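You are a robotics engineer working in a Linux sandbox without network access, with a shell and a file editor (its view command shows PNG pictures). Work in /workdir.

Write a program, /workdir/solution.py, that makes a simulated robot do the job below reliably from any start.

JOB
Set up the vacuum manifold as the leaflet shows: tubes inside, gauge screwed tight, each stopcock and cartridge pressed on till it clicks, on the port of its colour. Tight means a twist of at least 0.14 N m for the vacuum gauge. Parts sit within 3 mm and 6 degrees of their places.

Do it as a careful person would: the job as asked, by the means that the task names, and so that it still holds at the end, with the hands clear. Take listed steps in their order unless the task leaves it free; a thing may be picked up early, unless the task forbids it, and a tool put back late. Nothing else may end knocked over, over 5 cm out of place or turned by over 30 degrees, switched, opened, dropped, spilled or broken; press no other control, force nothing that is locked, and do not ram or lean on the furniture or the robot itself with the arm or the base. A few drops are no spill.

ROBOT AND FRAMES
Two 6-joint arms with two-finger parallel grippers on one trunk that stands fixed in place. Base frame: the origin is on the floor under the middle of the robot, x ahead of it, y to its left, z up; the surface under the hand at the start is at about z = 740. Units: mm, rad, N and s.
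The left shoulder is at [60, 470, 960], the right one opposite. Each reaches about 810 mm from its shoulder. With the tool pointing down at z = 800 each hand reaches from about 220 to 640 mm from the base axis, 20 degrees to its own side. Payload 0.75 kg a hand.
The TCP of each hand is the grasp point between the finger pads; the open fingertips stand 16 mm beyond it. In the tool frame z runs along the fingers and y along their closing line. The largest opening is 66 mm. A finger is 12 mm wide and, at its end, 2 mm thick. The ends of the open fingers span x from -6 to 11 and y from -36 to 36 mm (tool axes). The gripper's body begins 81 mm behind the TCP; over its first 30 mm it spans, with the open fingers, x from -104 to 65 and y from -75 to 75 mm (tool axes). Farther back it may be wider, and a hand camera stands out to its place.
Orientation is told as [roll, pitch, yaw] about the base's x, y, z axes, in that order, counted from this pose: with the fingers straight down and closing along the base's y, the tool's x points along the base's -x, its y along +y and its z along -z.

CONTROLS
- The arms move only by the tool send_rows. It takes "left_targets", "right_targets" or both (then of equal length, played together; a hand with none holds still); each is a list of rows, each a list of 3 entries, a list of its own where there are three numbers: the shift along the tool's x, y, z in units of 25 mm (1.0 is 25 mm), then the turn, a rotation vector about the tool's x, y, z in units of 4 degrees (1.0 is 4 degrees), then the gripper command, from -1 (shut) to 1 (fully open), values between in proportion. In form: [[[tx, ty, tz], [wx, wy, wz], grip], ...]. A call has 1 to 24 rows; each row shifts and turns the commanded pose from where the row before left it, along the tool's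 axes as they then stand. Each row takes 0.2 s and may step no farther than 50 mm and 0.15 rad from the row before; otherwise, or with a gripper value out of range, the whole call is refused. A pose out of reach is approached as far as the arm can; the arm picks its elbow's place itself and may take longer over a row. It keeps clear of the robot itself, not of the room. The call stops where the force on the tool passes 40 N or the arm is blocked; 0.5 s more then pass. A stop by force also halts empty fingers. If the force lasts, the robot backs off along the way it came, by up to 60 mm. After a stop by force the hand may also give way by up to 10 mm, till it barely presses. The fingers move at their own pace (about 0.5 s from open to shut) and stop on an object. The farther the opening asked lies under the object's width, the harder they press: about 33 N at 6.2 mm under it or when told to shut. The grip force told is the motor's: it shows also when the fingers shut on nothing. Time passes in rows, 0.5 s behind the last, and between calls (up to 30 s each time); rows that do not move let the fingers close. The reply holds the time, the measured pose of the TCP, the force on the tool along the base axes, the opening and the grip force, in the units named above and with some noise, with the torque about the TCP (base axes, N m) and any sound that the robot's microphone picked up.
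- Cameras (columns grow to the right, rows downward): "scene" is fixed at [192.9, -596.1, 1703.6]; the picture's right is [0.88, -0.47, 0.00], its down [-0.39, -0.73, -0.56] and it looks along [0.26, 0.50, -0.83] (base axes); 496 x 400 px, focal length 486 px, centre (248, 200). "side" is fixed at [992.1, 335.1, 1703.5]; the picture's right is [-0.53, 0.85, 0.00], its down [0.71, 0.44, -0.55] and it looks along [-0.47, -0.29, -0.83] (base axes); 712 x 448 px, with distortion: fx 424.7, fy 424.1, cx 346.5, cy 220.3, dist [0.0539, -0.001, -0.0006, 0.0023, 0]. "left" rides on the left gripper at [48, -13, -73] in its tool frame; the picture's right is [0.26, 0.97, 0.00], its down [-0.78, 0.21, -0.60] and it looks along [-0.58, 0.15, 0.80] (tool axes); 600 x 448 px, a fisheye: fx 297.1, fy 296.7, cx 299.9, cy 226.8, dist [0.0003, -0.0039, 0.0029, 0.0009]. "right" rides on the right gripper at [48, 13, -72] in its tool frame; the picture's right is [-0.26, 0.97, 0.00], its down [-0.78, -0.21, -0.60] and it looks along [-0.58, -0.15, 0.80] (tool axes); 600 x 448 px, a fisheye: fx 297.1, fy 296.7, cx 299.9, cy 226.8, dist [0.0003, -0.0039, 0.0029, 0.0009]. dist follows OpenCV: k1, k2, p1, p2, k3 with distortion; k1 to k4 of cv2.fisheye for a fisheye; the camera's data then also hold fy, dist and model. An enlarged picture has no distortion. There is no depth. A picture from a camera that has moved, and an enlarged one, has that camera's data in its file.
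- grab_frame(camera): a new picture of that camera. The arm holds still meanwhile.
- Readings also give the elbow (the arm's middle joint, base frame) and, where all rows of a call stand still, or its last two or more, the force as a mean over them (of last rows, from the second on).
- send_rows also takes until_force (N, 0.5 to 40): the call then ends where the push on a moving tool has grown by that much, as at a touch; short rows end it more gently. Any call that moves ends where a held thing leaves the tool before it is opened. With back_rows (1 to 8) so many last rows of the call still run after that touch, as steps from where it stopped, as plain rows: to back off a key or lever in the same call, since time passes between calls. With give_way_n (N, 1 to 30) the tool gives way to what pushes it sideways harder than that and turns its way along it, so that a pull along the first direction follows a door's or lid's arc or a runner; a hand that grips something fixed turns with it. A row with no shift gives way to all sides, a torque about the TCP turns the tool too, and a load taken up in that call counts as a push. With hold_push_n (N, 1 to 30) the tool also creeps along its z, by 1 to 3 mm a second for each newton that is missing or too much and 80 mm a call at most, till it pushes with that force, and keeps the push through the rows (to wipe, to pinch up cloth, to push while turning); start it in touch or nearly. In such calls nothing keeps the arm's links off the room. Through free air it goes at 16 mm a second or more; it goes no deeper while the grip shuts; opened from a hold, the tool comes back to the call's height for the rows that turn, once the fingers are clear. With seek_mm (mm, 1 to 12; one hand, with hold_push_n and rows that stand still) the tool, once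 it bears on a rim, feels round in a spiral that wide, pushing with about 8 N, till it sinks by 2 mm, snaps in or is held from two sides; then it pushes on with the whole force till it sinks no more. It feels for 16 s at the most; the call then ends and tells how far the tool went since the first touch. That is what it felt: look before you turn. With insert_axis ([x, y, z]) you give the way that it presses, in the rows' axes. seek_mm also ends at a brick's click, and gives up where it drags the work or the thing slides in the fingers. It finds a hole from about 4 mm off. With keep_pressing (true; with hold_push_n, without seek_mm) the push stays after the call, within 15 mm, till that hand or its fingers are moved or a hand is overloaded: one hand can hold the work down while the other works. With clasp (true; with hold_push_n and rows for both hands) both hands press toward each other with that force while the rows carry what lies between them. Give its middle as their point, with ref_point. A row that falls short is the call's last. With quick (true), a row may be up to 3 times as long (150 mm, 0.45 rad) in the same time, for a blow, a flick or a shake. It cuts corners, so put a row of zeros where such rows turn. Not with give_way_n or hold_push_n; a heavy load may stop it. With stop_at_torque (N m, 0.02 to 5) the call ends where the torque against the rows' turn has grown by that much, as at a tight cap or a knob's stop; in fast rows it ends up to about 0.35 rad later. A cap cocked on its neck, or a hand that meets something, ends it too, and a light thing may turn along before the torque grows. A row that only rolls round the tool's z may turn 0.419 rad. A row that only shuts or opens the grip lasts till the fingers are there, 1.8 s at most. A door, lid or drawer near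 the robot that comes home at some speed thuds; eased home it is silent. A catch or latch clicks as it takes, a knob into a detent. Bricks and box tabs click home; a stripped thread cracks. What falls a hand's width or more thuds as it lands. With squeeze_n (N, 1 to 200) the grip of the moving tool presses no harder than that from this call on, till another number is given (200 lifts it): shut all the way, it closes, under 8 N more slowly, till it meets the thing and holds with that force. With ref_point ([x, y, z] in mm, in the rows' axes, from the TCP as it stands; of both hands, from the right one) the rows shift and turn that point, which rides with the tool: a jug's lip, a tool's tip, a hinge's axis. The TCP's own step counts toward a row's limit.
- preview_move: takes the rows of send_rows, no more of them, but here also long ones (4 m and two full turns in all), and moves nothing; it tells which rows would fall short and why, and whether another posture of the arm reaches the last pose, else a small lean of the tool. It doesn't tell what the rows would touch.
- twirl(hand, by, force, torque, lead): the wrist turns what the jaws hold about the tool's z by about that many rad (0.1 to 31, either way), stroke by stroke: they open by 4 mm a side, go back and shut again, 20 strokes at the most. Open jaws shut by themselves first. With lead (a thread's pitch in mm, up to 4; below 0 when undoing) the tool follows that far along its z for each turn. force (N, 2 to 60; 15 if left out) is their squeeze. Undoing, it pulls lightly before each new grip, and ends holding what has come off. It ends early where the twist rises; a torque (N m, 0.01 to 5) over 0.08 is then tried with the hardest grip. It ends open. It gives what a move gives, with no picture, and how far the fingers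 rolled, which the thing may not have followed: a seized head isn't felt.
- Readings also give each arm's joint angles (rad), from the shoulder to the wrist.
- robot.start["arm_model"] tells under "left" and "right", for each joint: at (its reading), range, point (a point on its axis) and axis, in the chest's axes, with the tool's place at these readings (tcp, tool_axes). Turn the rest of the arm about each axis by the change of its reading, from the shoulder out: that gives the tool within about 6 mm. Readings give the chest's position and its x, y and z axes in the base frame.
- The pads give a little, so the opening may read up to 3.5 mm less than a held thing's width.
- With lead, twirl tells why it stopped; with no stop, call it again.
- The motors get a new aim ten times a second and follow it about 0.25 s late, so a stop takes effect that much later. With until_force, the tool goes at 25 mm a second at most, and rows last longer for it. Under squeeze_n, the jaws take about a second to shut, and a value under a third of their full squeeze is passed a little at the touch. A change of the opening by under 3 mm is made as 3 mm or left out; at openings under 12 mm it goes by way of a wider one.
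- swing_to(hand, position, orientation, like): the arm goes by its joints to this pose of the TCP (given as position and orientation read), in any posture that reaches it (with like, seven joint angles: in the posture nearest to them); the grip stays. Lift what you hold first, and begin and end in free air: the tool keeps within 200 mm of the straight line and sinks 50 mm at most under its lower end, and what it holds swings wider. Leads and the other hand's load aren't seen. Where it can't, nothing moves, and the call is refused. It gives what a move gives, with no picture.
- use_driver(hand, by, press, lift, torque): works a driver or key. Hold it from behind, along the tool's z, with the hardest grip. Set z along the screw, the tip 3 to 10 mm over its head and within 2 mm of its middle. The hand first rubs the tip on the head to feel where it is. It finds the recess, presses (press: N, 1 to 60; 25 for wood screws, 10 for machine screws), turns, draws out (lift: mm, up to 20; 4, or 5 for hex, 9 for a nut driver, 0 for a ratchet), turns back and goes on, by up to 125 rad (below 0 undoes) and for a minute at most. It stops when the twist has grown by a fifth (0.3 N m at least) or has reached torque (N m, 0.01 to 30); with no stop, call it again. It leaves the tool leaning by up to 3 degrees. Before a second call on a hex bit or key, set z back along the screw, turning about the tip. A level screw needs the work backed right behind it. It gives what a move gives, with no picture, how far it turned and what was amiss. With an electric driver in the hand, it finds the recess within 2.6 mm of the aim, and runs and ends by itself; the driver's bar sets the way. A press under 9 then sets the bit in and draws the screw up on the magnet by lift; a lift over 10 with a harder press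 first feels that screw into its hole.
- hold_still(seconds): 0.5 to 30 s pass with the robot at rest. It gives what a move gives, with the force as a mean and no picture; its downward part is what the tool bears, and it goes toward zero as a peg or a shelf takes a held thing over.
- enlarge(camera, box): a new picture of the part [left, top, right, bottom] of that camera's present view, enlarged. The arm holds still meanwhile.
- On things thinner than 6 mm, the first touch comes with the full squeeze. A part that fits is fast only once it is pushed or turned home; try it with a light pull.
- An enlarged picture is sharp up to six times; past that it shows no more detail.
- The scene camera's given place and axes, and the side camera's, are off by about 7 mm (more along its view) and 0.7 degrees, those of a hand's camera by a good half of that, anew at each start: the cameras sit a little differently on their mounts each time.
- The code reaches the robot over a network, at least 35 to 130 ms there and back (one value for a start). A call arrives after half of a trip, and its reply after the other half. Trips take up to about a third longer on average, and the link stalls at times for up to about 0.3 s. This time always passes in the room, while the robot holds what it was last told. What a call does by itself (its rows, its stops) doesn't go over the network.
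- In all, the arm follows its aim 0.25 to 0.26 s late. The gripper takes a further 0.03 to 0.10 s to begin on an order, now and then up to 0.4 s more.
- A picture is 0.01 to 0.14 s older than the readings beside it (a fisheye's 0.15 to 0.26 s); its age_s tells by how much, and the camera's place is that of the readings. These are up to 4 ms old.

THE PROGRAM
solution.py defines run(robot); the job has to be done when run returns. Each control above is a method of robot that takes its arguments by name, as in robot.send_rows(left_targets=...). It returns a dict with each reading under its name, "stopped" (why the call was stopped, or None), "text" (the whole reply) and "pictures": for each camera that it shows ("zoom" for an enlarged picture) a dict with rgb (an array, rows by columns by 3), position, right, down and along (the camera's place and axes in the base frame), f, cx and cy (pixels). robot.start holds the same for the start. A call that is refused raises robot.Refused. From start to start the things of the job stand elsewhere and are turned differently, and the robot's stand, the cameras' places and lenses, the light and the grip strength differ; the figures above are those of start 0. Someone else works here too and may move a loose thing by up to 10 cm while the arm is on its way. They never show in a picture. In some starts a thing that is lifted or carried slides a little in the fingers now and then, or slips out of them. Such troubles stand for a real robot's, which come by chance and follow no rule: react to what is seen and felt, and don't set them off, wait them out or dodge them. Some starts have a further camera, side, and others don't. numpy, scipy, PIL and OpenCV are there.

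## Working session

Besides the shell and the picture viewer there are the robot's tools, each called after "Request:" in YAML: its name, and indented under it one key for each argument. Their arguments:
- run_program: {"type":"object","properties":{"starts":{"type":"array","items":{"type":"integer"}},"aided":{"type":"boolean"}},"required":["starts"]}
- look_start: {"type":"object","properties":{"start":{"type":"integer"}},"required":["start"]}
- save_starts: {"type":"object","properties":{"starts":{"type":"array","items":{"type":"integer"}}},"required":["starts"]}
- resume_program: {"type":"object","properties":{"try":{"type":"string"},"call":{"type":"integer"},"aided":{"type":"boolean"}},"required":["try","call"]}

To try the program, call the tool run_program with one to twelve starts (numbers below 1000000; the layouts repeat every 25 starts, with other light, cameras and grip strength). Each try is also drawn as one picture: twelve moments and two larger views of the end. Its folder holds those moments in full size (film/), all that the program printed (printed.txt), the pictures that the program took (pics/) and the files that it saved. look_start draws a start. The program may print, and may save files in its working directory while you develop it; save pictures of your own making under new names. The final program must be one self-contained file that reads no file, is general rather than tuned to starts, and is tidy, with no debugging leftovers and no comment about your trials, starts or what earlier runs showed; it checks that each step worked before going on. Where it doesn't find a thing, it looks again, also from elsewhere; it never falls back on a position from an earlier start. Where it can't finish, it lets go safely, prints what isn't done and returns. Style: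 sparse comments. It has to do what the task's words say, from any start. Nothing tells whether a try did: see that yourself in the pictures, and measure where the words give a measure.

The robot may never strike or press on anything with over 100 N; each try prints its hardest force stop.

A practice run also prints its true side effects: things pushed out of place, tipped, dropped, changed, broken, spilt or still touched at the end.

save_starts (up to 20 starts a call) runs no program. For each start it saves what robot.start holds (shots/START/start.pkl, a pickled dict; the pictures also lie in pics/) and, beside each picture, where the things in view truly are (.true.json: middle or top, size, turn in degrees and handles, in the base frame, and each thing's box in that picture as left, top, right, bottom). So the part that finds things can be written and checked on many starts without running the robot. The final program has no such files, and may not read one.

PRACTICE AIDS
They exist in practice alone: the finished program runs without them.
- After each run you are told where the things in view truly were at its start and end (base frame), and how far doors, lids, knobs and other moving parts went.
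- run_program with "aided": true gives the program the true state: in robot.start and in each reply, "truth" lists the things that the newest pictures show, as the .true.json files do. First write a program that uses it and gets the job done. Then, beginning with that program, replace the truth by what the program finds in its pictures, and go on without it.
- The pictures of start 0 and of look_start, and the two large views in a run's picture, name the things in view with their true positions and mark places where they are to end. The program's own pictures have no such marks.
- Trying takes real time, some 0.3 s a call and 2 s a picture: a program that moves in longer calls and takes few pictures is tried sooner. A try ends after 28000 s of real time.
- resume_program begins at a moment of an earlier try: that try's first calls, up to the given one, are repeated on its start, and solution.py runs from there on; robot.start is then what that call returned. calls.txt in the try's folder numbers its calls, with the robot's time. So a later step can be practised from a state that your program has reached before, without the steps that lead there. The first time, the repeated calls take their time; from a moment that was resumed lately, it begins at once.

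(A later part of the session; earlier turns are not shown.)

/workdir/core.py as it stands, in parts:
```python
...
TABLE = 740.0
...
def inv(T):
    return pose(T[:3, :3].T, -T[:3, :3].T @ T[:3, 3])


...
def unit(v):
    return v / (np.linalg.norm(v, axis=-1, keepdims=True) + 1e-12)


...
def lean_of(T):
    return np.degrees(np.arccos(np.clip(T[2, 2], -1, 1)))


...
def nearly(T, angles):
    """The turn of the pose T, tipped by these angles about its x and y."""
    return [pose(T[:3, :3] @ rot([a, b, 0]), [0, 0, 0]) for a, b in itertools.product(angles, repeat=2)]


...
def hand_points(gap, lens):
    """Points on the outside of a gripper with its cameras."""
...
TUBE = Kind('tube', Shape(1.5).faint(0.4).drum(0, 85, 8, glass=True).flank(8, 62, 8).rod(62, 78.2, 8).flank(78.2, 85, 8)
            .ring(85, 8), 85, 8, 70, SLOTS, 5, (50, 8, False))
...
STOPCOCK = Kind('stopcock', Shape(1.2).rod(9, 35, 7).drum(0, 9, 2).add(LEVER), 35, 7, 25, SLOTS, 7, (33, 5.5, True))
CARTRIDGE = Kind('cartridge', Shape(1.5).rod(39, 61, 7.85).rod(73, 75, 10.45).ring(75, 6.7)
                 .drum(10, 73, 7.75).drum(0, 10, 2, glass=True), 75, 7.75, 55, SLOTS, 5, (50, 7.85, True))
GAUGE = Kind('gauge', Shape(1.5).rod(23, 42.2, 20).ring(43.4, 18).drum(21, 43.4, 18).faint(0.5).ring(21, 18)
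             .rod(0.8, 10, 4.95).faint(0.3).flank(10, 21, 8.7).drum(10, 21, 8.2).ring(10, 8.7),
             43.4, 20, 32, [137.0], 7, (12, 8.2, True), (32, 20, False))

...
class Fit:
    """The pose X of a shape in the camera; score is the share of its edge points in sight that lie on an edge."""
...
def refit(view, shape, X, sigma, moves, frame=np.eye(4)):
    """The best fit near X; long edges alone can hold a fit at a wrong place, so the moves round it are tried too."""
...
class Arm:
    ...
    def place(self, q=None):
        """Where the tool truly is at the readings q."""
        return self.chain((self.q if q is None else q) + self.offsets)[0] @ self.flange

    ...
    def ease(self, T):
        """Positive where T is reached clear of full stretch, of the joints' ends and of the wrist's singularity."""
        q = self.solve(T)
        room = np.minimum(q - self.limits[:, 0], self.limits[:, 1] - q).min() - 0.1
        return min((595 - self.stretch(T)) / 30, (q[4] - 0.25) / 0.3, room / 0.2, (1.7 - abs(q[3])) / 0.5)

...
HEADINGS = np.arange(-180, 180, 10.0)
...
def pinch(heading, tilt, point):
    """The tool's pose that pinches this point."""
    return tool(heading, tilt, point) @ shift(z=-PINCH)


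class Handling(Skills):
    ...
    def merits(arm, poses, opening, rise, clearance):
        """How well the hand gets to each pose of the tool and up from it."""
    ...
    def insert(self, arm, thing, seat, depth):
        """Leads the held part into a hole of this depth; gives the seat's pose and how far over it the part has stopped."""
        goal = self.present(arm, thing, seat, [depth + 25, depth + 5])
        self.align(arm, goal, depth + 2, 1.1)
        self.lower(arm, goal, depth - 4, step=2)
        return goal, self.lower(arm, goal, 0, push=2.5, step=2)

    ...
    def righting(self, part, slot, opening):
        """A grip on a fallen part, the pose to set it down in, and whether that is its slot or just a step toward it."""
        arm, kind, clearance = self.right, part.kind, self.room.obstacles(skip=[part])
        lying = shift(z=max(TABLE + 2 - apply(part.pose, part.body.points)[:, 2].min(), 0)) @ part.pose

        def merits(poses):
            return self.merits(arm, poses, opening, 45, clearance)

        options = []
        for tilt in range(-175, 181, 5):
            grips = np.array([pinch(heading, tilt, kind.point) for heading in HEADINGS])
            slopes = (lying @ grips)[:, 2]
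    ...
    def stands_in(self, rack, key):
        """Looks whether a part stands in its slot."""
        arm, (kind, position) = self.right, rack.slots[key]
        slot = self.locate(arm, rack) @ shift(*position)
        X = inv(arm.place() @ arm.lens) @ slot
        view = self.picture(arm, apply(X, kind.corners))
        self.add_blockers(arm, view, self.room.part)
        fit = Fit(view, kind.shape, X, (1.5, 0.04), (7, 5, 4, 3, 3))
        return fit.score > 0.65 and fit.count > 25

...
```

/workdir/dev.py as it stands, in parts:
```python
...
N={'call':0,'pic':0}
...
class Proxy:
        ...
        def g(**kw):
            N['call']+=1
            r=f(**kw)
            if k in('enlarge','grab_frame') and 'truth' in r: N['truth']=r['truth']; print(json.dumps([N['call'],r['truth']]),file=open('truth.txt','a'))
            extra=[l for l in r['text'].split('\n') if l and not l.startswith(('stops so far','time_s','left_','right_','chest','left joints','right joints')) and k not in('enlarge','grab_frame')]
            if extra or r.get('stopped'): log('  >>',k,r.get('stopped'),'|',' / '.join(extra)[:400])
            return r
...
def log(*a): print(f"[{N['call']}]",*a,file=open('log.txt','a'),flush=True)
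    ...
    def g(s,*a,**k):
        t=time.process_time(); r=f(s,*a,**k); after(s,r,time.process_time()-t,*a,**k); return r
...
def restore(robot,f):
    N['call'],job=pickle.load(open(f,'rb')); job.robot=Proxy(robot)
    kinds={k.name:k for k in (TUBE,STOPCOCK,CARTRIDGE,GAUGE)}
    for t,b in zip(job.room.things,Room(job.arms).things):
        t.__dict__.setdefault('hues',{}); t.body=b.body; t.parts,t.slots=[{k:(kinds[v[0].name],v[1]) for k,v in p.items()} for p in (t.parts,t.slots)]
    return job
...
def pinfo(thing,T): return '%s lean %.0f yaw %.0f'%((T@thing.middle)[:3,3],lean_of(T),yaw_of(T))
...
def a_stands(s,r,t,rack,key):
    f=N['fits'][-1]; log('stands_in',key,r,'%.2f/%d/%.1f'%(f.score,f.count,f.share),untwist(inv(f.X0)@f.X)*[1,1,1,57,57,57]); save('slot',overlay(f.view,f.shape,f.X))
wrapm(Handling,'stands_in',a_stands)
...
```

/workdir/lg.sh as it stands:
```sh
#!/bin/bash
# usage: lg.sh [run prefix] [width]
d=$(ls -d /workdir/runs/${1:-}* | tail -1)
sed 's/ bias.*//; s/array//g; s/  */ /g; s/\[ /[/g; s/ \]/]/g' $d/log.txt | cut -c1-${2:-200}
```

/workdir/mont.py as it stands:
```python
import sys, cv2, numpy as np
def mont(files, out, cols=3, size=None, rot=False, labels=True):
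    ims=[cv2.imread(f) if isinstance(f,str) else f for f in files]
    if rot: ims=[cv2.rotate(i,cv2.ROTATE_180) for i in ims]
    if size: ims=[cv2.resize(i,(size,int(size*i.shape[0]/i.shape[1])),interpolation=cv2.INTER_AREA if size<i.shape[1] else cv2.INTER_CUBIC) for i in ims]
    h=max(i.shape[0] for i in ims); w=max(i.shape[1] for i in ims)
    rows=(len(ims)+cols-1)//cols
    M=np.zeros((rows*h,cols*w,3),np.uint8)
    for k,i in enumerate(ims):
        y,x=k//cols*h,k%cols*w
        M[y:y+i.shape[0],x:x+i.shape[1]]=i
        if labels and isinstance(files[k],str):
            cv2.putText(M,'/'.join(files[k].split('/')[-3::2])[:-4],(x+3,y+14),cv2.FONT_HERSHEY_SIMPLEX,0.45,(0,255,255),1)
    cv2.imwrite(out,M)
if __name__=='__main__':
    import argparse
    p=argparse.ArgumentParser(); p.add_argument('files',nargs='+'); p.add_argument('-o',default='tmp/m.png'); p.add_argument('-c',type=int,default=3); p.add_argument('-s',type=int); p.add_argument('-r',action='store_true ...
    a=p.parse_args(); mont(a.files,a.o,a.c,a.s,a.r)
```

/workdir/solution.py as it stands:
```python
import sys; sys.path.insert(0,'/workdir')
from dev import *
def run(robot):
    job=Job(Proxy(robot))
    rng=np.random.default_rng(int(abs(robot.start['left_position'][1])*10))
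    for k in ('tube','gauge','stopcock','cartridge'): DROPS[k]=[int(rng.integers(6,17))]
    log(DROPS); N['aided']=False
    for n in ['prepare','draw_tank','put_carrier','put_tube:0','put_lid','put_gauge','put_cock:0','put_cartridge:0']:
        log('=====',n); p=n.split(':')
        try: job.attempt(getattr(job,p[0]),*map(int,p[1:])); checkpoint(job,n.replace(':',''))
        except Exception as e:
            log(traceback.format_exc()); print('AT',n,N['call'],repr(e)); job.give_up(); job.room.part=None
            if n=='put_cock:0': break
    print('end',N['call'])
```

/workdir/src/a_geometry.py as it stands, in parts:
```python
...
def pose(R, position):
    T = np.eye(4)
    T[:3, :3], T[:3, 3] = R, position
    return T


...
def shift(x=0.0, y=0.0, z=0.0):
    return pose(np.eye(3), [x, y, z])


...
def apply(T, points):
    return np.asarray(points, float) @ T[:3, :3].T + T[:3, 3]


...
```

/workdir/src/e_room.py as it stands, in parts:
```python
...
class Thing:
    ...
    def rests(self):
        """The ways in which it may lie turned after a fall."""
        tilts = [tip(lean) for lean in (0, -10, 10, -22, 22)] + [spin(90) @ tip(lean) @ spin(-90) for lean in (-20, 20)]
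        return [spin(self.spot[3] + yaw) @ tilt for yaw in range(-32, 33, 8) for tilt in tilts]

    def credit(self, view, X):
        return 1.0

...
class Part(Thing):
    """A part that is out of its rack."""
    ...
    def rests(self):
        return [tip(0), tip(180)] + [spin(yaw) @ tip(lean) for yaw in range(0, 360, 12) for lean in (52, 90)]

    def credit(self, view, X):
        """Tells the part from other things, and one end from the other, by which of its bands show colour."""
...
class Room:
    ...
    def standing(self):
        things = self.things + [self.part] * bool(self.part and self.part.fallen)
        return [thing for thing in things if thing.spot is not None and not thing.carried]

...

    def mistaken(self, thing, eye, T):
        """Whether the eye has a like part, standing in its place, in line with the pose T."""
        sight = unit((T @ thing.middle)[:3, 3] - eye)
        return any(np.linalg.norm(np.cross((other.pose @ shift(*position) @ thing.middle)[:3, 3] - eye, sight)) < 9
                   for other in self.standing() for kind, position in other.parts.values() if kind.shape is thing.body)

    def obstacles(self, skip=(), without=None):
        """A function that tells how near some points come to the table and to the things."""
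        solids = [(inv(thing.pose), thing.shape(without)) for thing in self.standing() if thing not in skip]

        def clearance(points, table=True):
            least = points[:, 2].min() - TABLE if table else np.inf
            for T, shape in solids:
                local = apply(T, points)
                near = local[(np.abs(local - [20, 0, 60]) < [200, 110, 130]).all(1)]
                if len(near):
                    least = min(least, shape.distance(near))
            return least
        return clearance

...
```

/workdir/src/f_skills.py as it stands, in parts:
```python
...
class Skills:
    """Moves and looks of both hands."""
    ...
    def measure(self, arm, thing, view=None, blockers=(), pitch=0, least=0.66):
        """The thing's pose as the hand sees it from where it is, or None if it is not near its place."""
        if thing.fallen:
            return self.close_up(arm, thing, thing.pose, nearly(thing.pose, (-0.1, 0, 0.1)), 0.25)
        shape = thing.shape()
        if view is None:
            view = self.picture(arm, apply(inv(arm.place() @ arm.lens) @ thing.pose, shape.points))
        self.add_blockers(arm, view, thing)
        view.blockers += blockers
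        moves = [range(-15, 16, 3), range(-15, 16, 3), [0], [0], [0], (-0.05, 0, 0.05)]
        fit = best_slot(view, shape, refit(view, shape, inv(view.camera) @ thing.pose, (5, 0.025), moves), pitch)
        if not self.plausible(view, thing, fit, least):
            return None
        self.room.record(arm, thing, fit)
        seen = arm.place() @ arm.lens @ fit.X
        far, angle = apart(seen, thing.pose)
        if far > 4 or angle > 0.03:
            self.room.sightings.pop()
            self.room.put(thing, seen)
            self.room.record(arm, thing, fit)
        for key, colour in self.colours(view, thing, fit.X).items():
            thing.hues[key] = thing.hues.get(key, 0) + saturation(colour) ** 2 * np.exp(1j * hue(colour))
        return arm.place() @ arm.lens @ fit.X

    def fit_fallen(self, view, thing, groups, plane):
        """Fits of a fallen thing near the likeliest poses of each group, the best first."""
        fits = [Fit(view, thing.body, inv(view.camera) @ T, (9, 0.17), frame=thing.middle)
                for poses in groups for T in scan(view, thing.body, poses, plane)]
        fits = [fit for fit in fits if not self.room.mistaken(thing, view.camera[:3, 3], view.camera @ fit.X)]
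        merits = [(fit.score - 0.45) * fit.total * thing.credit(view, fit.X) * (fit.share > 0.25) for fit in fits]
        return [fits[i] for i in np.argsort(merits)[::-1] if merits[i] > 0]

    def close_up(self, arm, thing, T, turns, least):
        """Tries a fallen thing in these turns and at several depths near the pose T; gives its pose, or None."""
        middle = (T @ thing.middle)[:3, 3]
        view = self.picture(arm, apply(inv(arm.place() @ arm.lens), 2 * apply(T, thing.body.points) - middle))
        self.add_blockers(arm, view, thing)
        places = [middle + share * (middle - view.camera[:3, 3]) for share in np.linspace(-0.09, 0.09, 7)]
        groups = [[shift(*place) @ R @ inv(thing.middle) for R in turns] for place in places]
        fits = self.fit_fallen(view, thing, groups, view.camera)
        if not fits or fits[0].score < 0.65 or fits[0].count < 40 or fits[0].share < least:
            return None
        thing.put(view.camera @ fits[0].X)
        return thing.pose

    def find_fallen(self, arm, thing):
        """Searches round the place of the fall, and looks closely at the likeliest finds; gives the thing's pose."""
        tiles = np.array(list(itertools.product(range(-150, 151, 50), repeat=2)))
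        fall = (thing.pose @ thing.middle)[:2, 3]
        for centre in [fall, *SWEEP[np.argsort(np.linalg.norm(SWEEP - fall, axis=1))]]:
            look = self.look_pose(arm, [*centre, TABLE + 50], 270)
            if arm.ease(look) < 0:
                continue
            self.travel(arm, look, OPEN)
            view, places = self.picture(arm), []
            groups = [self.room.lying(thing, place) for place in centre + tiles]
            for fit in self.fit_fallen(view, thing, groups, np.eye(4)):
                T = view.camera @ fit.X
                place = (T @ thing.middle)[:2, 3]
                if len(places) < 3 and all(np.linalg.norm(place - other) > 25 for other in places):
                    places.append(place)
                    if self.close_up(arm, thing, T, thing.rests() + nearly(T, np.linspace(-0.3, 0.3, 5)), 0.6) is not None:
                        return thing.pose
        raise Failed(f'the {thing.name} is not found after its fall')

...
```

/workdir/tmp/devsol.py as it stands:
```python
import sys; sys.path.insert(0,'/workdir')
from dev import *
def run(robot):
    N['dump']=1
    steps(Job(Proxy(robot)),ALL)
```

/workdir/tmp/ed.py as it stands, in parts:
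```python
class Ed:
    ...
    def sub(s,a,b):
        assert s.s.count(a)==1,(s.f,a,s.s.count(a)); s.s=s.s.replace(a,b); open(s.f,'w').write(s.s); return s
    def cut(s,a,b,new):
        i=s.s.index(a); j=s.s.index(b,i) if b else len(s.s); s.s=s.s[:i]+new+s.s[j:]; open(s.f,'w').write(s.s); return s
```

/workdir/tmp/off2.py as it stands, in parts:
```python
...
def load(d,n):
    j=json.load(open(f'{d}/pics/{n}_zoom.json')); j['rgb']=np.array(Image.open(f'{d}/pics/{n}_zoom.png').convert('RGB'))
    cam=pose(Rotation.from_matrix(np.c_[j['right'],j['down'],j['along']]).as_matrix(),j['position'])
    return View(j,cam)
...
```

```bash
cd /workdir && cat > tmp/rg.py <<'EOF'
import sys,pickle; sys.path.insert(0,'/workdir')
import os; os.chdir('/workdir/tmp/w')
from dev import *
class R: start={}; Refused=Exception
for f in sys.argv[1:]:
    job=restore(R(),'/workdir/runs/'+f+'.pkl')
    part=job.room.part; kind={k.name:k for k in (TUBE,STOPCOCK,CARTRIDGE,GAUGE)}[part.name]; part.kind=kind; part.body=kind.shape
    print(f,pinfo(part,part.pose),part.pose[:3,:3].round(2).tolist())
    arm=job.right; clearance=job.room.obstacles(skip=[part]); opening=2*kind.radius+16
    lying = shift(z=max(TABLE+2 - apply(part.pose, part.body.points)[:, 2].min(), 0)) @ part.pose
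    out=[]
    for tilt in range(-175,181,5):
        grips = np.array([pinch(h, tilt, kind.point) for h in HEADINGS]); slopes=(lying@grips)[:,2]
        usable=(slopes[:, 2] < -0.62) & (slopes[:, 0] < 0.72) & (np.abs(slopes[:, 1]) < 0.15)
        if usable.any():
            m=job.merits(arm,lying@grips[usable],opening,45,clearance); i=m.argmax(); T=(lying@grips[usable])[i]
            out.append((tilt,int(HEADINGS[usable][i]),round(float(m[i]),2),round(float(arm.ease(T)),1),round(float(clearance(apply(T,hand_points(opening,arm.lens[:3,3])))),1)))
    print(out)
EOF
python3 tmp/rg.py 040_start87/ck_retry421 040_start101/ck_retry361 040_start84/ck_retry447 | cut -c1-1500; ./lg.sh 040_start102 150 | sed -n '/^\[26[0-9]\]/,/^\[280\]/p' | head -30
```

```text
040_start87/ck_retry421 [ 448.7 -222.   739.1] lean 90 yaw -22 [[0.0, -0.64, -0.76], [-0.0, -0.76, 0.64], [-1.0, -0.0, -0.0]]
[(-135, -180, -2.32, 0.7, -11.2), (-130, -180, -1.4, 0.9, -5.7), (-125, -180, -1.39, 1.2, -5.6), (-120, -180, -0.61, 1.4, -0.9), (-115, -180, -0.33, 1.6, 0.7), (-110, -180, 0.08, 1.8, 3.2), (-105, -180, 0.19, 1.9, 3.8), (-100, -180, 0.25, 2.0, 4.2), (-95, -180, 0.31, 2.1, 4.6), (-90, -180, 0.37, 2.0, 5.0), (-85, -180, 0.3, 1.9, 4.6), (-80, -180, 0.24, 1.8, 4.2), (-75, -180, 0.18, 1.8, 3.8), (-70, -180, 0.13, 1.8, 3.5), (-65, -180, 0.08, 1.9, 3.2), (-60, -180, -0.36, 2.0, 0.6), (-55, -180, -1.46, 1.8, -6.0), (-50, -180, -1.38, 1.6, -5.5), (-45, -180, -0.63, 1.4, -1.0), (-40, -180, -1.74, 1.3, -7.7), (45, 0, -0.86, 1.5, -2.1), (50, 0, -0.64, 1.6, -0.8), (55, 0, -1.03, 1.8, -3.1), (60, 0, -0.38, 2.0, 0.8), (65, 0, -0.11, 1.9, 2.4), (70, 0, 0.07, 1.8, 3.5), (75, 0, 0.13, 1.8, 3.8), (80, 0, 0.18, 1.8, 4.2), (85, 0, 0.25, 1.9, 4.6), (90, 0, 0.32, 2.0, 5.0), (95, 0, 0.25, 2.1, 4.6), (100, 0, 0.19, 2.1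, 4.2), (105, 0, 0.13, 1.9, 3.8), (110, 0, 0.08, 1.8, 3.5), (115, 0, 0.03, 1.6, 3.3), (120, 0, -0.01, 1.4, 3.0), (125, 0, -0.04, 1.2, 2.9), (130, 0, -0.06, 1.0, 2.7), (135, 0, -0.1, 0.7, 2.5), (140, 0, -0.82, 0.5, -1.8)]
040_start101/ck_retry361 [ 262.5 -270.4  743.4] lean 92 yaw -11 [[0.03, -0.17, -0.98], [-0.01, -0.99, 0.17], [-1.0, 0.0, -0.03]]
[(-135, -180, 0.06, 2.2, 2.9), (-130, -180, 0.08, 2.5, 3.0), (-125, -180, 0.1, 2.5, 3.2), (-120, -180, 0.14, 2.3, 3.4), (-115, -180, 0.18, 2.0, 3.6), (-110, -180, 0.22, 1.7, 3.9), (-105, -180, 0.28, 1.4, 4.2), (-100, -180, 0.34, 1.1, 4.6), (-95, -180, 0.4, 0.8, 5.0), (-90, -180, 0.43, 0.6, 5.1), (-85, -180, 0.31, 0.4, 4.7), (-80, -180, 0.21, 0.3, 4.3), (-75, -180, 0.23, 0.3, 4.0), (-70, -180, 0.19, 0.5, 3.7), (-65, -180, 0.15, 0.7, 3.4), (-60, -180, 0.11, 0.7, 3.2), (-55, -180, 0.08, 0.6, 3.1), (-50, -180, 0.02, 0.1, 2.9), (-45, -180, -0.42, -0.3, 2.9), (-40, -180, -0.78, -0.7, 2.8), (50, 0, -0.05, 0.5, 2.9), (55, 0, -0.03, 0.6, 3.1), (60, 0, -0.0, 0.7, 3.2), (65, 0, 0.03, 0.7, 3.4), (70, 0, 0.07, 0.4, 3.7), (75, 0, 0.1, 0.3, 4.0), (80, 0, 0.07, 0.3, 4.3), (85, 0, 0.17, 0.4, 4.7), (90, 0, 0.31, 0.6, 5.1), (95, 0, 0.29, 0.8, 5.0), (100, 0, 0.22, 1.1, 4.6), (105, 0, 0.16, 1.4, 4.2), (110, 0, 0.1, 1.7, 3.9), (115, 0, 0.06, 1.6, 3.6), (120, 0, 0.02, 1.4, 3.4), (125, 0, -0.73, 1.2, -1.1), (130, 0, -0.77, 1.1, -1.3), (135, 0, -1.11, 0.9, -3.4), (140, 0, -1.23, 0.8, -4.1)]
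040_start84/ck_retry447 [ 371.3 -289.6  762.2] lean 57 yaw -72 [[0.17, 0.96, 0.22], [-0.52, 0.28, -0.81], [-0.84, 0.02, 0.55]]
[(-100, 170, -0.78, 1.9, -1.9), (-95, -180, -0.25, 2.3, 1.2), (-90, -180, -0.16, 2.4, 1.8), (-85, -180, -0.13, 2.4, 2.0), (-80, -180, -0.09, 2.2, 2.2), (-75, -180, -0.04, 1.9, 2.5), (-70, -180, 0.01, 1.7, 2.8), (-65, -180, 0.07, 1.5, 3.2), (-60, -180, 0.14, 1.4, 3.6), (-55, -180, 0.16, 1.3, 3.7), (-50, -180, 0.09, 1.2, 3.3), (-45, -180, 0.03, 1.2, 3.0), (-40, -180, -0.03, 1.3, 2.6), (-35, -180, -0.08, 1.4, 2.3), (-30, -180, -0.12, 1.6, 2.1), (-25, -180, -0.16, 1.5, 1.8), (-20, -180, -0.18, 1.3, 1.7), (-15, -180, -0.2, 1.2, 1.6), (-10, -180, -0.22, 1.1, 1.5), (-5, -180, -0.22, 1.1, 1.5), (10, -10, -0.55, 1.2, -0.1), (15, 0, -0.24, 1.2, 1.6), (20, 0, -0.22, 1.4, 1.7), (25, 0, -0.19, 1.5, 1.8), (30, 0, -0.16, 1.5, 2.1), (35, 0, -0.12, 1.4, 2.3), (40, 0, -0.07, 1.3, 2.6), (45, 0, -0.01, 1.2, 3.0), (50, 0, 0.05, 1.2, 3.3), (55, 0, 0.12, 1.2, 3.7), (60, 0, 0.09, 1.4, 3.6), (65, 0, 0.03, 1.5, 3.2), (70, 0, -0.04, 1.7, 2.8), (75, 0, -0.09, 1.9, 2.5), (80, 0, -0.14, 2.2, 2.2), (85, 0, -0.18, 2.4, 2.0), (90, 0, -0.21, 2.1, 1.8), (95, 0, -0.24, 1.8, 1.6), (100, -10, -0.52, 1.9, -0.1), (105, -10, -0.53, 1.7, -0.2)]
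[260] inspect gauge True sc 0.57 sh 0.86 n 105 pinch [-4.2 -0.1 23.5] tip d [-3.2 -0.1 11.6] rot [-0. 0.8 0.] lean 0.8 gap 38.3 0.4s
[260] took ('gauge', 0) 31.1s
[263] travel right [334.9 -77.3 963.4] miss [-0.5 -0.4 0.3] 0.3 deg gap 38.3 str 520 q5 1.42
[264] inspect gauge True sc 0.56 sh 0.86 n 104 pinch [-4.1 -0.2 23.5] tip d [0.1 -0.2 0.] rot [0.2 0.2 -0.] lean 0.6 gap 38.3 0.4s
[265] measure right lid (([325.4, 22. , 831.]), -78.5, 'lean 0.4') sc 0.88 sh 0.90 n 470 d [-1.4 -0.7 0.5] [-0.3 0.6 -0.1] 0.9s
[266] slide right [335.2 -77.4 941.] miss [-0.5 0.5 -0.4] 0.1 deg gap 38.3 str 513 q5 1.35
[267] inspect gauge True sc 0.59 sh 0.86 n 110 pinch [-4.2 -0.1 23.5] tip d [-0.1 0.1 0.] rot [-0.1 -0.1 0.] lean 0.4 gap 38.3 0.4s
[268] measure right lid (([325.3, 22. , 830.8]), -78.4, 'lean 0.5') sc 0.88 sh 0.85 n 375 d [-0.2 -0.4 -0.1] [-0.6 0.4 0.] 0.9s
[269] slide right [335.8 -77.4 936.9] miss [0.3 -0.2 -0.9] 0.2 deg gap 38.3 str 512 q5 1.35
[270] lower to -5.6 push 1.5 got [-1.5 0.8 -6.9] [0.5 0.3 0.3] F [2.7 4. 0.4] gap 38.3
[273] roll [-2.5 1.3 -11.5] q6 2.61 F [-7.7 -10.7 -1.9] Tz 0.06 gap 38.3
[274] inspect gauge True sc 0.63 sh 0.86 n 118 pinch [-4.2 -0.1 23.6] tip d [-0.1 0. 0.1] rot [-0.1 -0.2 0.] lean 1.3 gap 38.3 0.4s
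[275] jaws [('right', 52, 52.2, 0.1, ([332.6, -77.3, 921.7]))]
[277] roll [-0.7 -0.5 -4.3] q6 -2.61 F [-4.5 -7.2 0.2] Tz -0.04 gap 52.2
[278] jaws [('right', 0.0, 8.7, 22.6, ([336.5, -78.4, 930.]))]
[278] RETRY Lost('the gauge has come out of its port')
[278] checkpoint retry278
[279] jaws [('right', 0.0, 8.7, 22.4, ([335.9, -79.5, 930.2]))]
[280] jaws [('right', 28.7, 28.7, 0.1, ([336.4, -80.3, 931.5]))]
```

```bash
cd /workdir && ./lg.sh 040_start102 150 | sed -n '/^\[230\]/,/^\[260\]/p' | cut -c1-150; ls runs/040_start102/ov | grep "^2[3-7].*held"; python3 mont.py runs/040_start102/ov/2[3-7]*held_gauge.jpg -o tmp/a.png -c 4 -s 380
```

```text
[230] fit_fallen gauge 609 [491. -368.4 739.] lean 1 yaw 0 0.81/176/1.0/1 0.80/175/1.0/1 0.80/174/1.0/1 6.7s
[230] righting tool lean 21 -> 20 [417.1 -380.2 769.3] lean 0 yaw 0 True 0.8s
[231] travel right [495.5 -367.7 800.1] miss [-0.1 -0.8 -2.4] 0.3 deg gap 65.8 str 521 q5 1.43
[232] fit_fallen gauge 63 [488.9 -368.7 739.7] lean 1 yaw -0 0.81/140/1.0/1 0.80/140/1.0/4 0.80/139/1.0/1 2.3s
[232] measure right gauge (([488.6, -368.4, 717.6]), -0.0, 'lean 1.1') sc 0.81 sh 1.00 n 140 d [-2. 0.1 0.6] [0.9 -0.3 -0.] 2.3s
[233] slide right [493.3 -368.3 796.8] miss [1. -0.6 0.8] 0.2 deg gap 55.7 str 517 q5 1.40
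[234] slide right [493.3 -368.3 760.8] miss [-0.8 -0.8 -1.] 0.2 deg gap 55.7 str 517 q5 1.33
[235] fit_fallen gauge 63 [488.8 -369.9 740.2] lean 3 yaw 1 0.81/135/1.0/3 0.79/135/1.0/0 0.76/130/1.0/1 2.5s
[235] measure right gauge (([488.2, -370.7, 718.1]), 1.4, 'lean 2.7') sc 0.81 sh 1.00 n 135 d [-0.4 -2.3 0.6] [-3. 0.7 1.4] 2.6s
[236] slide right [493.3 -368.2 761.2] miss [-0.7 -0.3 -0.9] 0.3 deg gap 55.7 str 522 q5 1.36
[237] jaws [('right', 0.0, 38.3, 32.9, ([492.9, -368.9, 760.5]))]
[238] slide right [492.9 -368.9 795.5] miss [1.8 0.3 0.4] 0.5 deg gap 38.3 str 521 q5 1.42
[239] inspect gauge True sc 0.64 sh 0.95 n 108 pinch [-0.3 -0.2 10.2] tip d [-0.6 -0.1 -1.1] rot [-0.2 -1. -0.1] lean 1.9 gap 38.3 0.4s
[240] travel right [420.4 -379.4 822.8] miss [0.2 0.5 -0.] 0.1 deg gap 38.3 str 447 q5 1.27
[241] inspect gauge True sc 0.63 sh 0.95 n 108 pinch [-0.3 -0.3 10.4] tip d [0.2 -0.4 0.3] rot [0.5 0.4 0.2] lean 0.6 gap 38.3 0.4s
[242] measure right stopcock rack (([393.8, -245.3, 740.1]), -79.7, 'lean 0.1') sc 0.96 sh 0.59 n 257 d [0.1 1.2 0.1] [-0.2 -0. -0.] 0.2s
[243] slide right [421.7 -379.2 802.9] miss [-0.5 -0.7 -1.3] 0.5 deg gap 38.3 str 446 q5 1.23
[244] inspect gauge True sc 0.60 sh 0.96 n 103 pinch [-0.3 -0.4 10.6] tip d [0.1 -0.2 0.2] rot [0.2 0.3 0.1] lean 0.9 gap 38.3 0.4s
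[245] measure right stopcock rack (([393.7, -245.1, 739.9]), -79.8, 'lean 0.3') sc 0.98 sh 0.49 n 233 d [-0. 0.9 -0.1] [-0.3 -0.1 -0.1] 0.2s
[246] slide right [421.5 -378.9 800.1] miss [-0.7 -0.1 -0.8] 0.2 deg gap 38.3 str 445 q5 1.21
[247] lower to 5.0 push 0 got [-0.3 0.2 6.1] [-0. 0.1 0.] F [-9. -2.6 -0.1] gap 38.3
[248] lower to 0 push 2.5 got [-1.3 0.2 -2.3] [0. 0.3 0.1] F [-2. -0.8 -2.1] gap 38.3
[249] jaws [('right', 0.0, 38.3, 33.2, ([420.6, -378.6, 786.9]))]
[250] jaws [('right', 56, 56.3, 0.0, ([420.7, -378.6, 787.]))]
[252] travel right [417.5 -380. 822.3] miss [-0.4 1. 0.3] 0.2 deg gap 66.1 str 376 q5 0.81
[253] measure right stopcock rack (([393.2, -245.4, 740.3]), -79.7, 'lean 0.1') sc 0.81 sh 0.87 n 406 d [0.2 0.1 0.4] [0.1 0.1 -0.] 1.3s
[254] slide right [417.6 -380.3 818.4] miss [-0. -0.6 -0.1] 0.3 deg gap 56.0 str 375 q5 0.79
[255] slide right [417.6 -380.3 791.] miss [-0.6 0.9 0.5] 0.3 deg gap 56.0 str 372 q5 0.71
[256] measure right stopcock rack (([393.2, -245.6, 739.9]), -79.7, 'lean 0.3') sc 0.73 sh 0.65 n 324 d [0.3 0. -0.1] [0.1 0.3 -0.] 1.2s
[257] slide right [417.6 -380.7 790.1] miss [-0.5 0. -0.2] 0.3 deg gap 56.0 str 371 q5 0.70
[258] jaws [('right', 0.0, 38.3, 33.1, ([417.2, -380.8, 790.]))]
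[259] slide right [417.2 -380.8 811.] miss [-0.6 -0.8 -0.7] 0.2 deg gap 38.3 str 373 q5 0.76
[260] inspect gauge True sc 0.57 sh 0.86 n 105 pinch [-4.2 -0.1 23.5] tip d [-3.2 -0.1 11.6] rot [-0. 0.8 0.] lean 0.8 gap 38.3 0.4s
239_held_gauge.jpg
241_held_gauge.jpg
244_held_gauge.jpg
260_held_gauge.jpg
264_held_gauge.jpg
267_held_gauge.jpg
274_held_gauge.jpg
```

View /workdir/tmp/a.png

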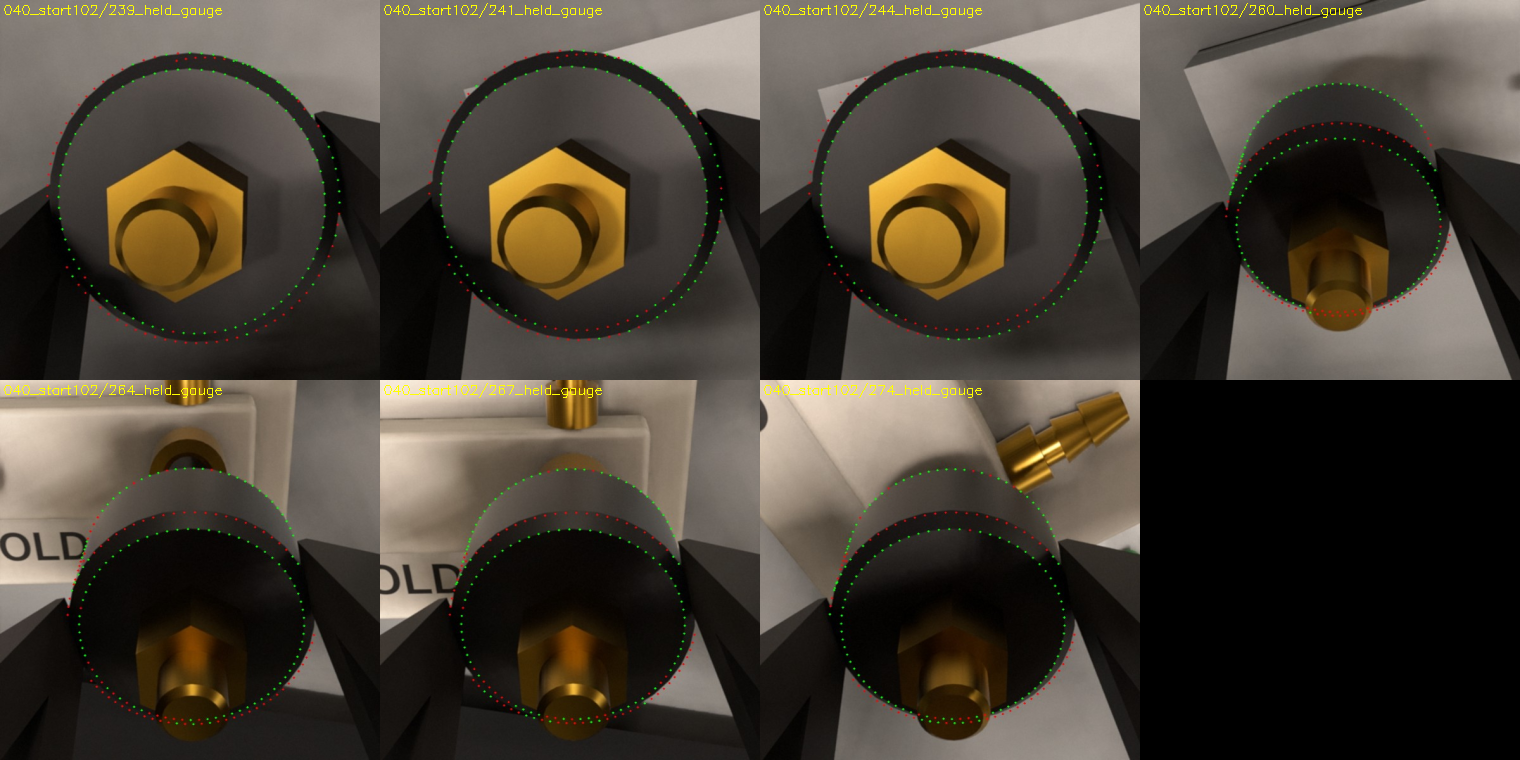

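```bash
cd /workdir && PYTHONPATH=tmp python3 - <<'EOF'
from ed import Ed
e=Ed('src/b_shapes.py')
e.sub("(12, 8.2, True), (32, 20, False))","(12, 8.2, True), (32, 20, False), (43.4, 6, False))")
e=Ed('src/e_room.py')
e.cut("    def mistaken(","    def obstacles(",'''    def possible(self, thing, eye, T):
        """Whether a fallen thing can lie at T: over the table, and not in line with a like part that is in its place."""
        sight = unit((T @ thing.middle)[:3, 3] - eye)
        return apply(T, thing.body.points)[:, 2].min() > TABLE - 14 and all(
            np.linalg.norm(np.cross((other.pose @ shift(*position) @ thing.middle)[:3, 3] - eye, sight)) > 9
            for other in self.standing() for kind, position in other.parts.values() if kind.shape is thing.body)

''')
e=Ed('src/f_skills.py')
e.sub("if not self.room.mistaken(thing,","if self.room.possible(thing,")
e.sub('''    def close_up(self, arm, thing, T, turns, least):
        """Tries a fallen thing in these turns and at several depths near the pose T; gives its pose, or None."""''','''    def close_up(self, arm, thing, T, least, *turns):
        """Tries a fallen thing in each set of turns at several depths near the pose T; gives its pose, or None."""''')
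e.sub("groups = [[shift(*place) @ R @ inv(thing.middle) for R in turns] for place in places]","groups = [[shift(*place) @ R @ inv(thing.middle) for R in some] for place in places for some in turns]")
e.sub("self.close_up(arm, thing, thing.pose, nearly(thing.pose, (-0.1, 0, 0.1)), 0.25)","self.close_up(arm, thing, thing.pose, 0.25, nearly(thing.pose, (-0.1, 0, 0.1)))")
e.sub("self.close_up(arm, thing, T, thing.rests() + nearly(T, np.linspace(-0.3, 0.3, 5)), 0.6)","self.close_up(arm, thing, T, 0.6, thing.rests(), nearly(T, np.linspace(-0.3, 0.3, 5)))")
e=Ed('src/g_handling.py')
e.sub("max(TABLE + 2 - apply","max(TABLE + 4 - apply")
e.sub("        fit = Fit(view, kind.shape, X, (1.5, 0.04), (7, 5, 4, 3, 3))\n","        fit = refit(view, kind.shape, X, (1.5, 0.04), [[0]] * 3 + [np.linspace(-0.12, 0.12, 9)] * 2 + [[0]])\n")
d=Ed('dev.py')
d.sub("f=N['fits'][-1]; log('stands_in'","f=N['last']; log('stands_in'")
EOF
./build.sh; cat > tmp/fr9.py <<'EOF'
import sys,pickle,time,glob; sys.path.insert(0,'/workdir')
import core; from core import *
import os; os.chdir('/workdir/tmp/w')
from dev import overlay,pinfo,restore
class R: start={}; Refused=Exception
for run in sorted(glob.glob('/workdir/runs/0[34][0789]_*')):
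    cks=sorted(glob.glob(run+'/ck_put_lid.pkl'))
    if not cks: continue
    job=restore(R(),cks[0]); job.room.cocks.parts.pop(('gauge',0),None)
    for f in sorted(glob.glob(run+'/pk/*_fallen.pkl')):
        view,thing,groups=pickle.load(open(f,'rb'))
        if thing.name!='gauge' or len(groups)!=7 or len(groups[0])!=87: continue
        thing=Part(GAUGE)
        groups=[np.array(g,float) for g in groups]; groups=[g[:62] for g in groups]+[g[62:] for g in groups]
        r=core.Skills.fit_fallen(job,view,thing,groups,view.camera)
        print(f[14:],[(pinfo(thing,view.camera@x.X),'%.2f/%d cr %.1f'%(x.score,x.count,thing.credit(view,x.X))) for x in r[:1]],[round(lean_of(view.camera@x.X)) for x in r[:8]])
EOF
python3 tmp/fr9.py | cut -c1-200; grep -h "fit_fallen gauge 609" runs/040*/log.txt | cut -c1-100
```

```text
[217] fit_fallen gauge 609 [ 426.9 -293.4  761.1] lean 180 yaw 180 0.81/209/1.0/180 0.72/156/1.0/1 0
[241] fit_fallen gauge 609 [ 448.2 -289.6  758.6] lean 90 yaw -118 0.69/165/1.0/90 0.67/162/1.0/90 0
[224] fit_fallen gauge 609 [ 295.9 -399.6  740.1] lean 10 yaw 2 0.82/147/1.0/10 0.81/145/1.0/4 0.81/
[229] fit_fallen gauge 609 [ 294.5 -396.6  759.5] lean 180 yaw 180 0.90/239/1.0/180 0.90/239/1.0/180
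[236] fit_fallen gauge 609 [ 296.2 -395.3  759.8] lean 180 yaw 180 0.89/240/1.0/180 0.89/240/1.0/180
[261] fit_fallen gauge 609 [ 308.6 -430.1  757.6] lean 91 yaw -94 0.78/164/1.0/91 0.77/166/1.0/90 0.
[230] fit_fallen gauge 609 [ 491.  -368.4  739. ] lean 1 yaw 0 0.81/176/1.0/1 0.80/175/1.0/1 0.80/17
[291] fit_fallen gauge 609 [331.9 -84.6 898.4] lean 180 yaw -180 0.76/196/1.0/180 0.70/152/1.0/0 0.6
[313] fit_fallen gauge 609 [ 308.7 -266.7  758. ] lean 90 yaw 121 0.82/203/1.0/90 0.82/203/1.0/90 0.
[185] fit_fallen gauge 609 [ 484.9 -377.8  754.2] lean 179 yaw 180 0.82/225/1.0/179 0.82/225/1.0/179
[209] fit_fallen gauge 609 [ 496.5 -369.5  757. ] lean 90 yaw -42 0.68/165/1.0/90 0.68/165/1.0/90 0.
[194] fit_fallen gauge 609 [ 498.3 -366.   759.8] lean 180 yaw -180 0.84/227/1.0/180 0.84/225/1.0/18
[217] fit_fallen gauge 609 [ 506.9 -422.2  753.2] lean 90 yaw 121 0.88/221/1.0/90 0.89/221/1.0/89 0.
[224] fit_fallen gauge 609 [ 507.2 -422.6  753.8] lean 90 yaw 115 0.86/216/1.0/90 0.86/216/1.0/90 0.
[230] fit_fallen gauge 609 [ 487.5 -389.5  737.2] lean 0 yaw -0 0.67/147/1.0/0 0.66/145/1.0/0 0.66/1
[296] fit_fallen gauge 609 [342.  -63.  898.4] lean 180 yaw -180 0.79/204/1.0/180 0.68/149/1.0/1 0.6
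[321] fit_fallen gauge 609 [ 313.4 -263.8  756.9] lean 89 yaw 119 0.77/197/1.0/89 0.77/196/1.0/89 0.Traceback (most recent call last):
  File "/workdir/tmp/fr9.py", line 9, in <module>
    job=restore(R(),cks[0]); job.room.cocks.parts.pop(('gauge',0),None)
  File "/workdir/dev.py", line 85, in restore
    t.__dict__.setdefault('hues',{}); t.body=b.body; t.parts,t.slots=[{k:(kinds[v[0].name],v[1]) for k,v in p.items()} for p in (t.parts,t.slots)]
                                                                                                                                         ^^^^^^^
AttributeError: 'Thing' object has no attribute 'slots'. Did you mean: 'spot'?
```

```bash
cd /workdir && sed -i "s#0\[34\]\[0789\]_\*#040_*#" tmp/fr9.py && python3 tmp/fr9.py | cut -c1-170
```

```text
040_start100/pk/217_fallen.pkl [('[ 426.8 -293.4  761.2] lean 180 yaw 180', '0.81/210 cr 0.7')] [180, 180, 63, 36, 36, 36, 62]
040_start100/pk/241_fallen.pkl [('[ 448.3 -289.7  758.4] lean 90 yaw -116', '0.70/166 cr 1.0')] [90, 90, 90, 90, 90, 90, 91, 83]
040_start101/pk/224_fallen.pkl [('[ 293.9 -389.2  757.5] lean 14 yaw -1', '0.49/101 cr 0.7')] [14, 5, 14]
040_start101/pk/229_fallen.pkl [('[ 294.5 -396.6  759.5] lean 180 yaw 180', '0.90/240 cr 0.7')] [180, 180, 180, 180, 180, 180, 180, 180]
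040_start101/pk/236_fallen.pkl [('[ 296.2 -395.3  759.8] lean 180 yaw 180', '0.89/240 cr 0.7')] [180, 180, 180, 180, 180, 180, 180, 172]
040_start101/pk/261_fallen.pkl [('[ 309.6 -430.2  755.4] lean 90 yaw -88', '0.80/174 cr 1.0')] [90, 90, 90, 90, 90, 90, 90, 91]
040_start102/pk/230_fallen.pkl [('[ 491.3 -368.4  759.7] lean 180 yaw 180', '0.81/214 cr 0.7')] [180, 180, 25, 59, 24]
040_start102/pk/291_fallen.pkl [('[331.9 -84.6 898.4] lean 180 yaw -180', '0.76/196 cr 0.7')] [180, 180]
040_start102/pk/313_fallen.pkl [('[ 308.7 -266.7  758.1] lean 90 yaw 121', '0.82/203 cr 1.0')] [90, 90, 90, 90, 90, 90, 90, 90]
040_start84/pk/185_fallen.pkl [('[ 484.9 -377.8  754.2] lean 179 yaw 180', '0.82/225 cr 0.7')] [179, 179, 56, 31, 55, 31, 50]
040_start84/pk/209_fallen.pkl [('[ 496.5 -369.5  757. ] lean 90 yaw -43', '0.68/165 cr 1.0')] [90, 90, 90, 90, 90, 90, 90, 91]
040_start86/pk/194_fallen.pkl [('[ 498.3 -366.   759.8] lean 180 yaw -180', '0.84/227 cr 0.7')] [180, 180, 180, 57, 56, 62, 33, 58]
040_start86/pk/217_fallen.pkl [('[ 506.9 -422.2  753.3] lean 89 yaw 160', '0.89/221 cr 1.0')] [89, 89, 89, 89, 89, 89, 89, 89]
040_start86/pk/224_fallen.pkl [('[ 507.2 -422.6  753.8] lean 90 yaw 115', '0.86/216 cr 1.0')] [90, 90, 90, 90, 90, 90, 90, 90]
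040_start87/pk/230_fallen.pkl [('[ 487.5 -389.4  758.3] lean 180 yaw -180', '0.78/198 cr 0.7')] [180, 180, 180, 61]
040_start87/pk/296_fallen.pkl [('[342.  -63.  898.4] lean 180 yaw -180', '0.79/204 cr 0.7')] [180]
040_start87/pk/321_fallen.pkl [('[ 313.3 -263.8  757.1] lean 89 yaw 119', '0.77/199 cr 1.0')] [89, 89, 89, 89, 89, 89, 89, 91]
```

```bash
cd /workdir && cp tmp/devsol.py solution.py && rm -rf runs/03[7-9]*/pics runs/040*/pics
```

```text
(no output)
```

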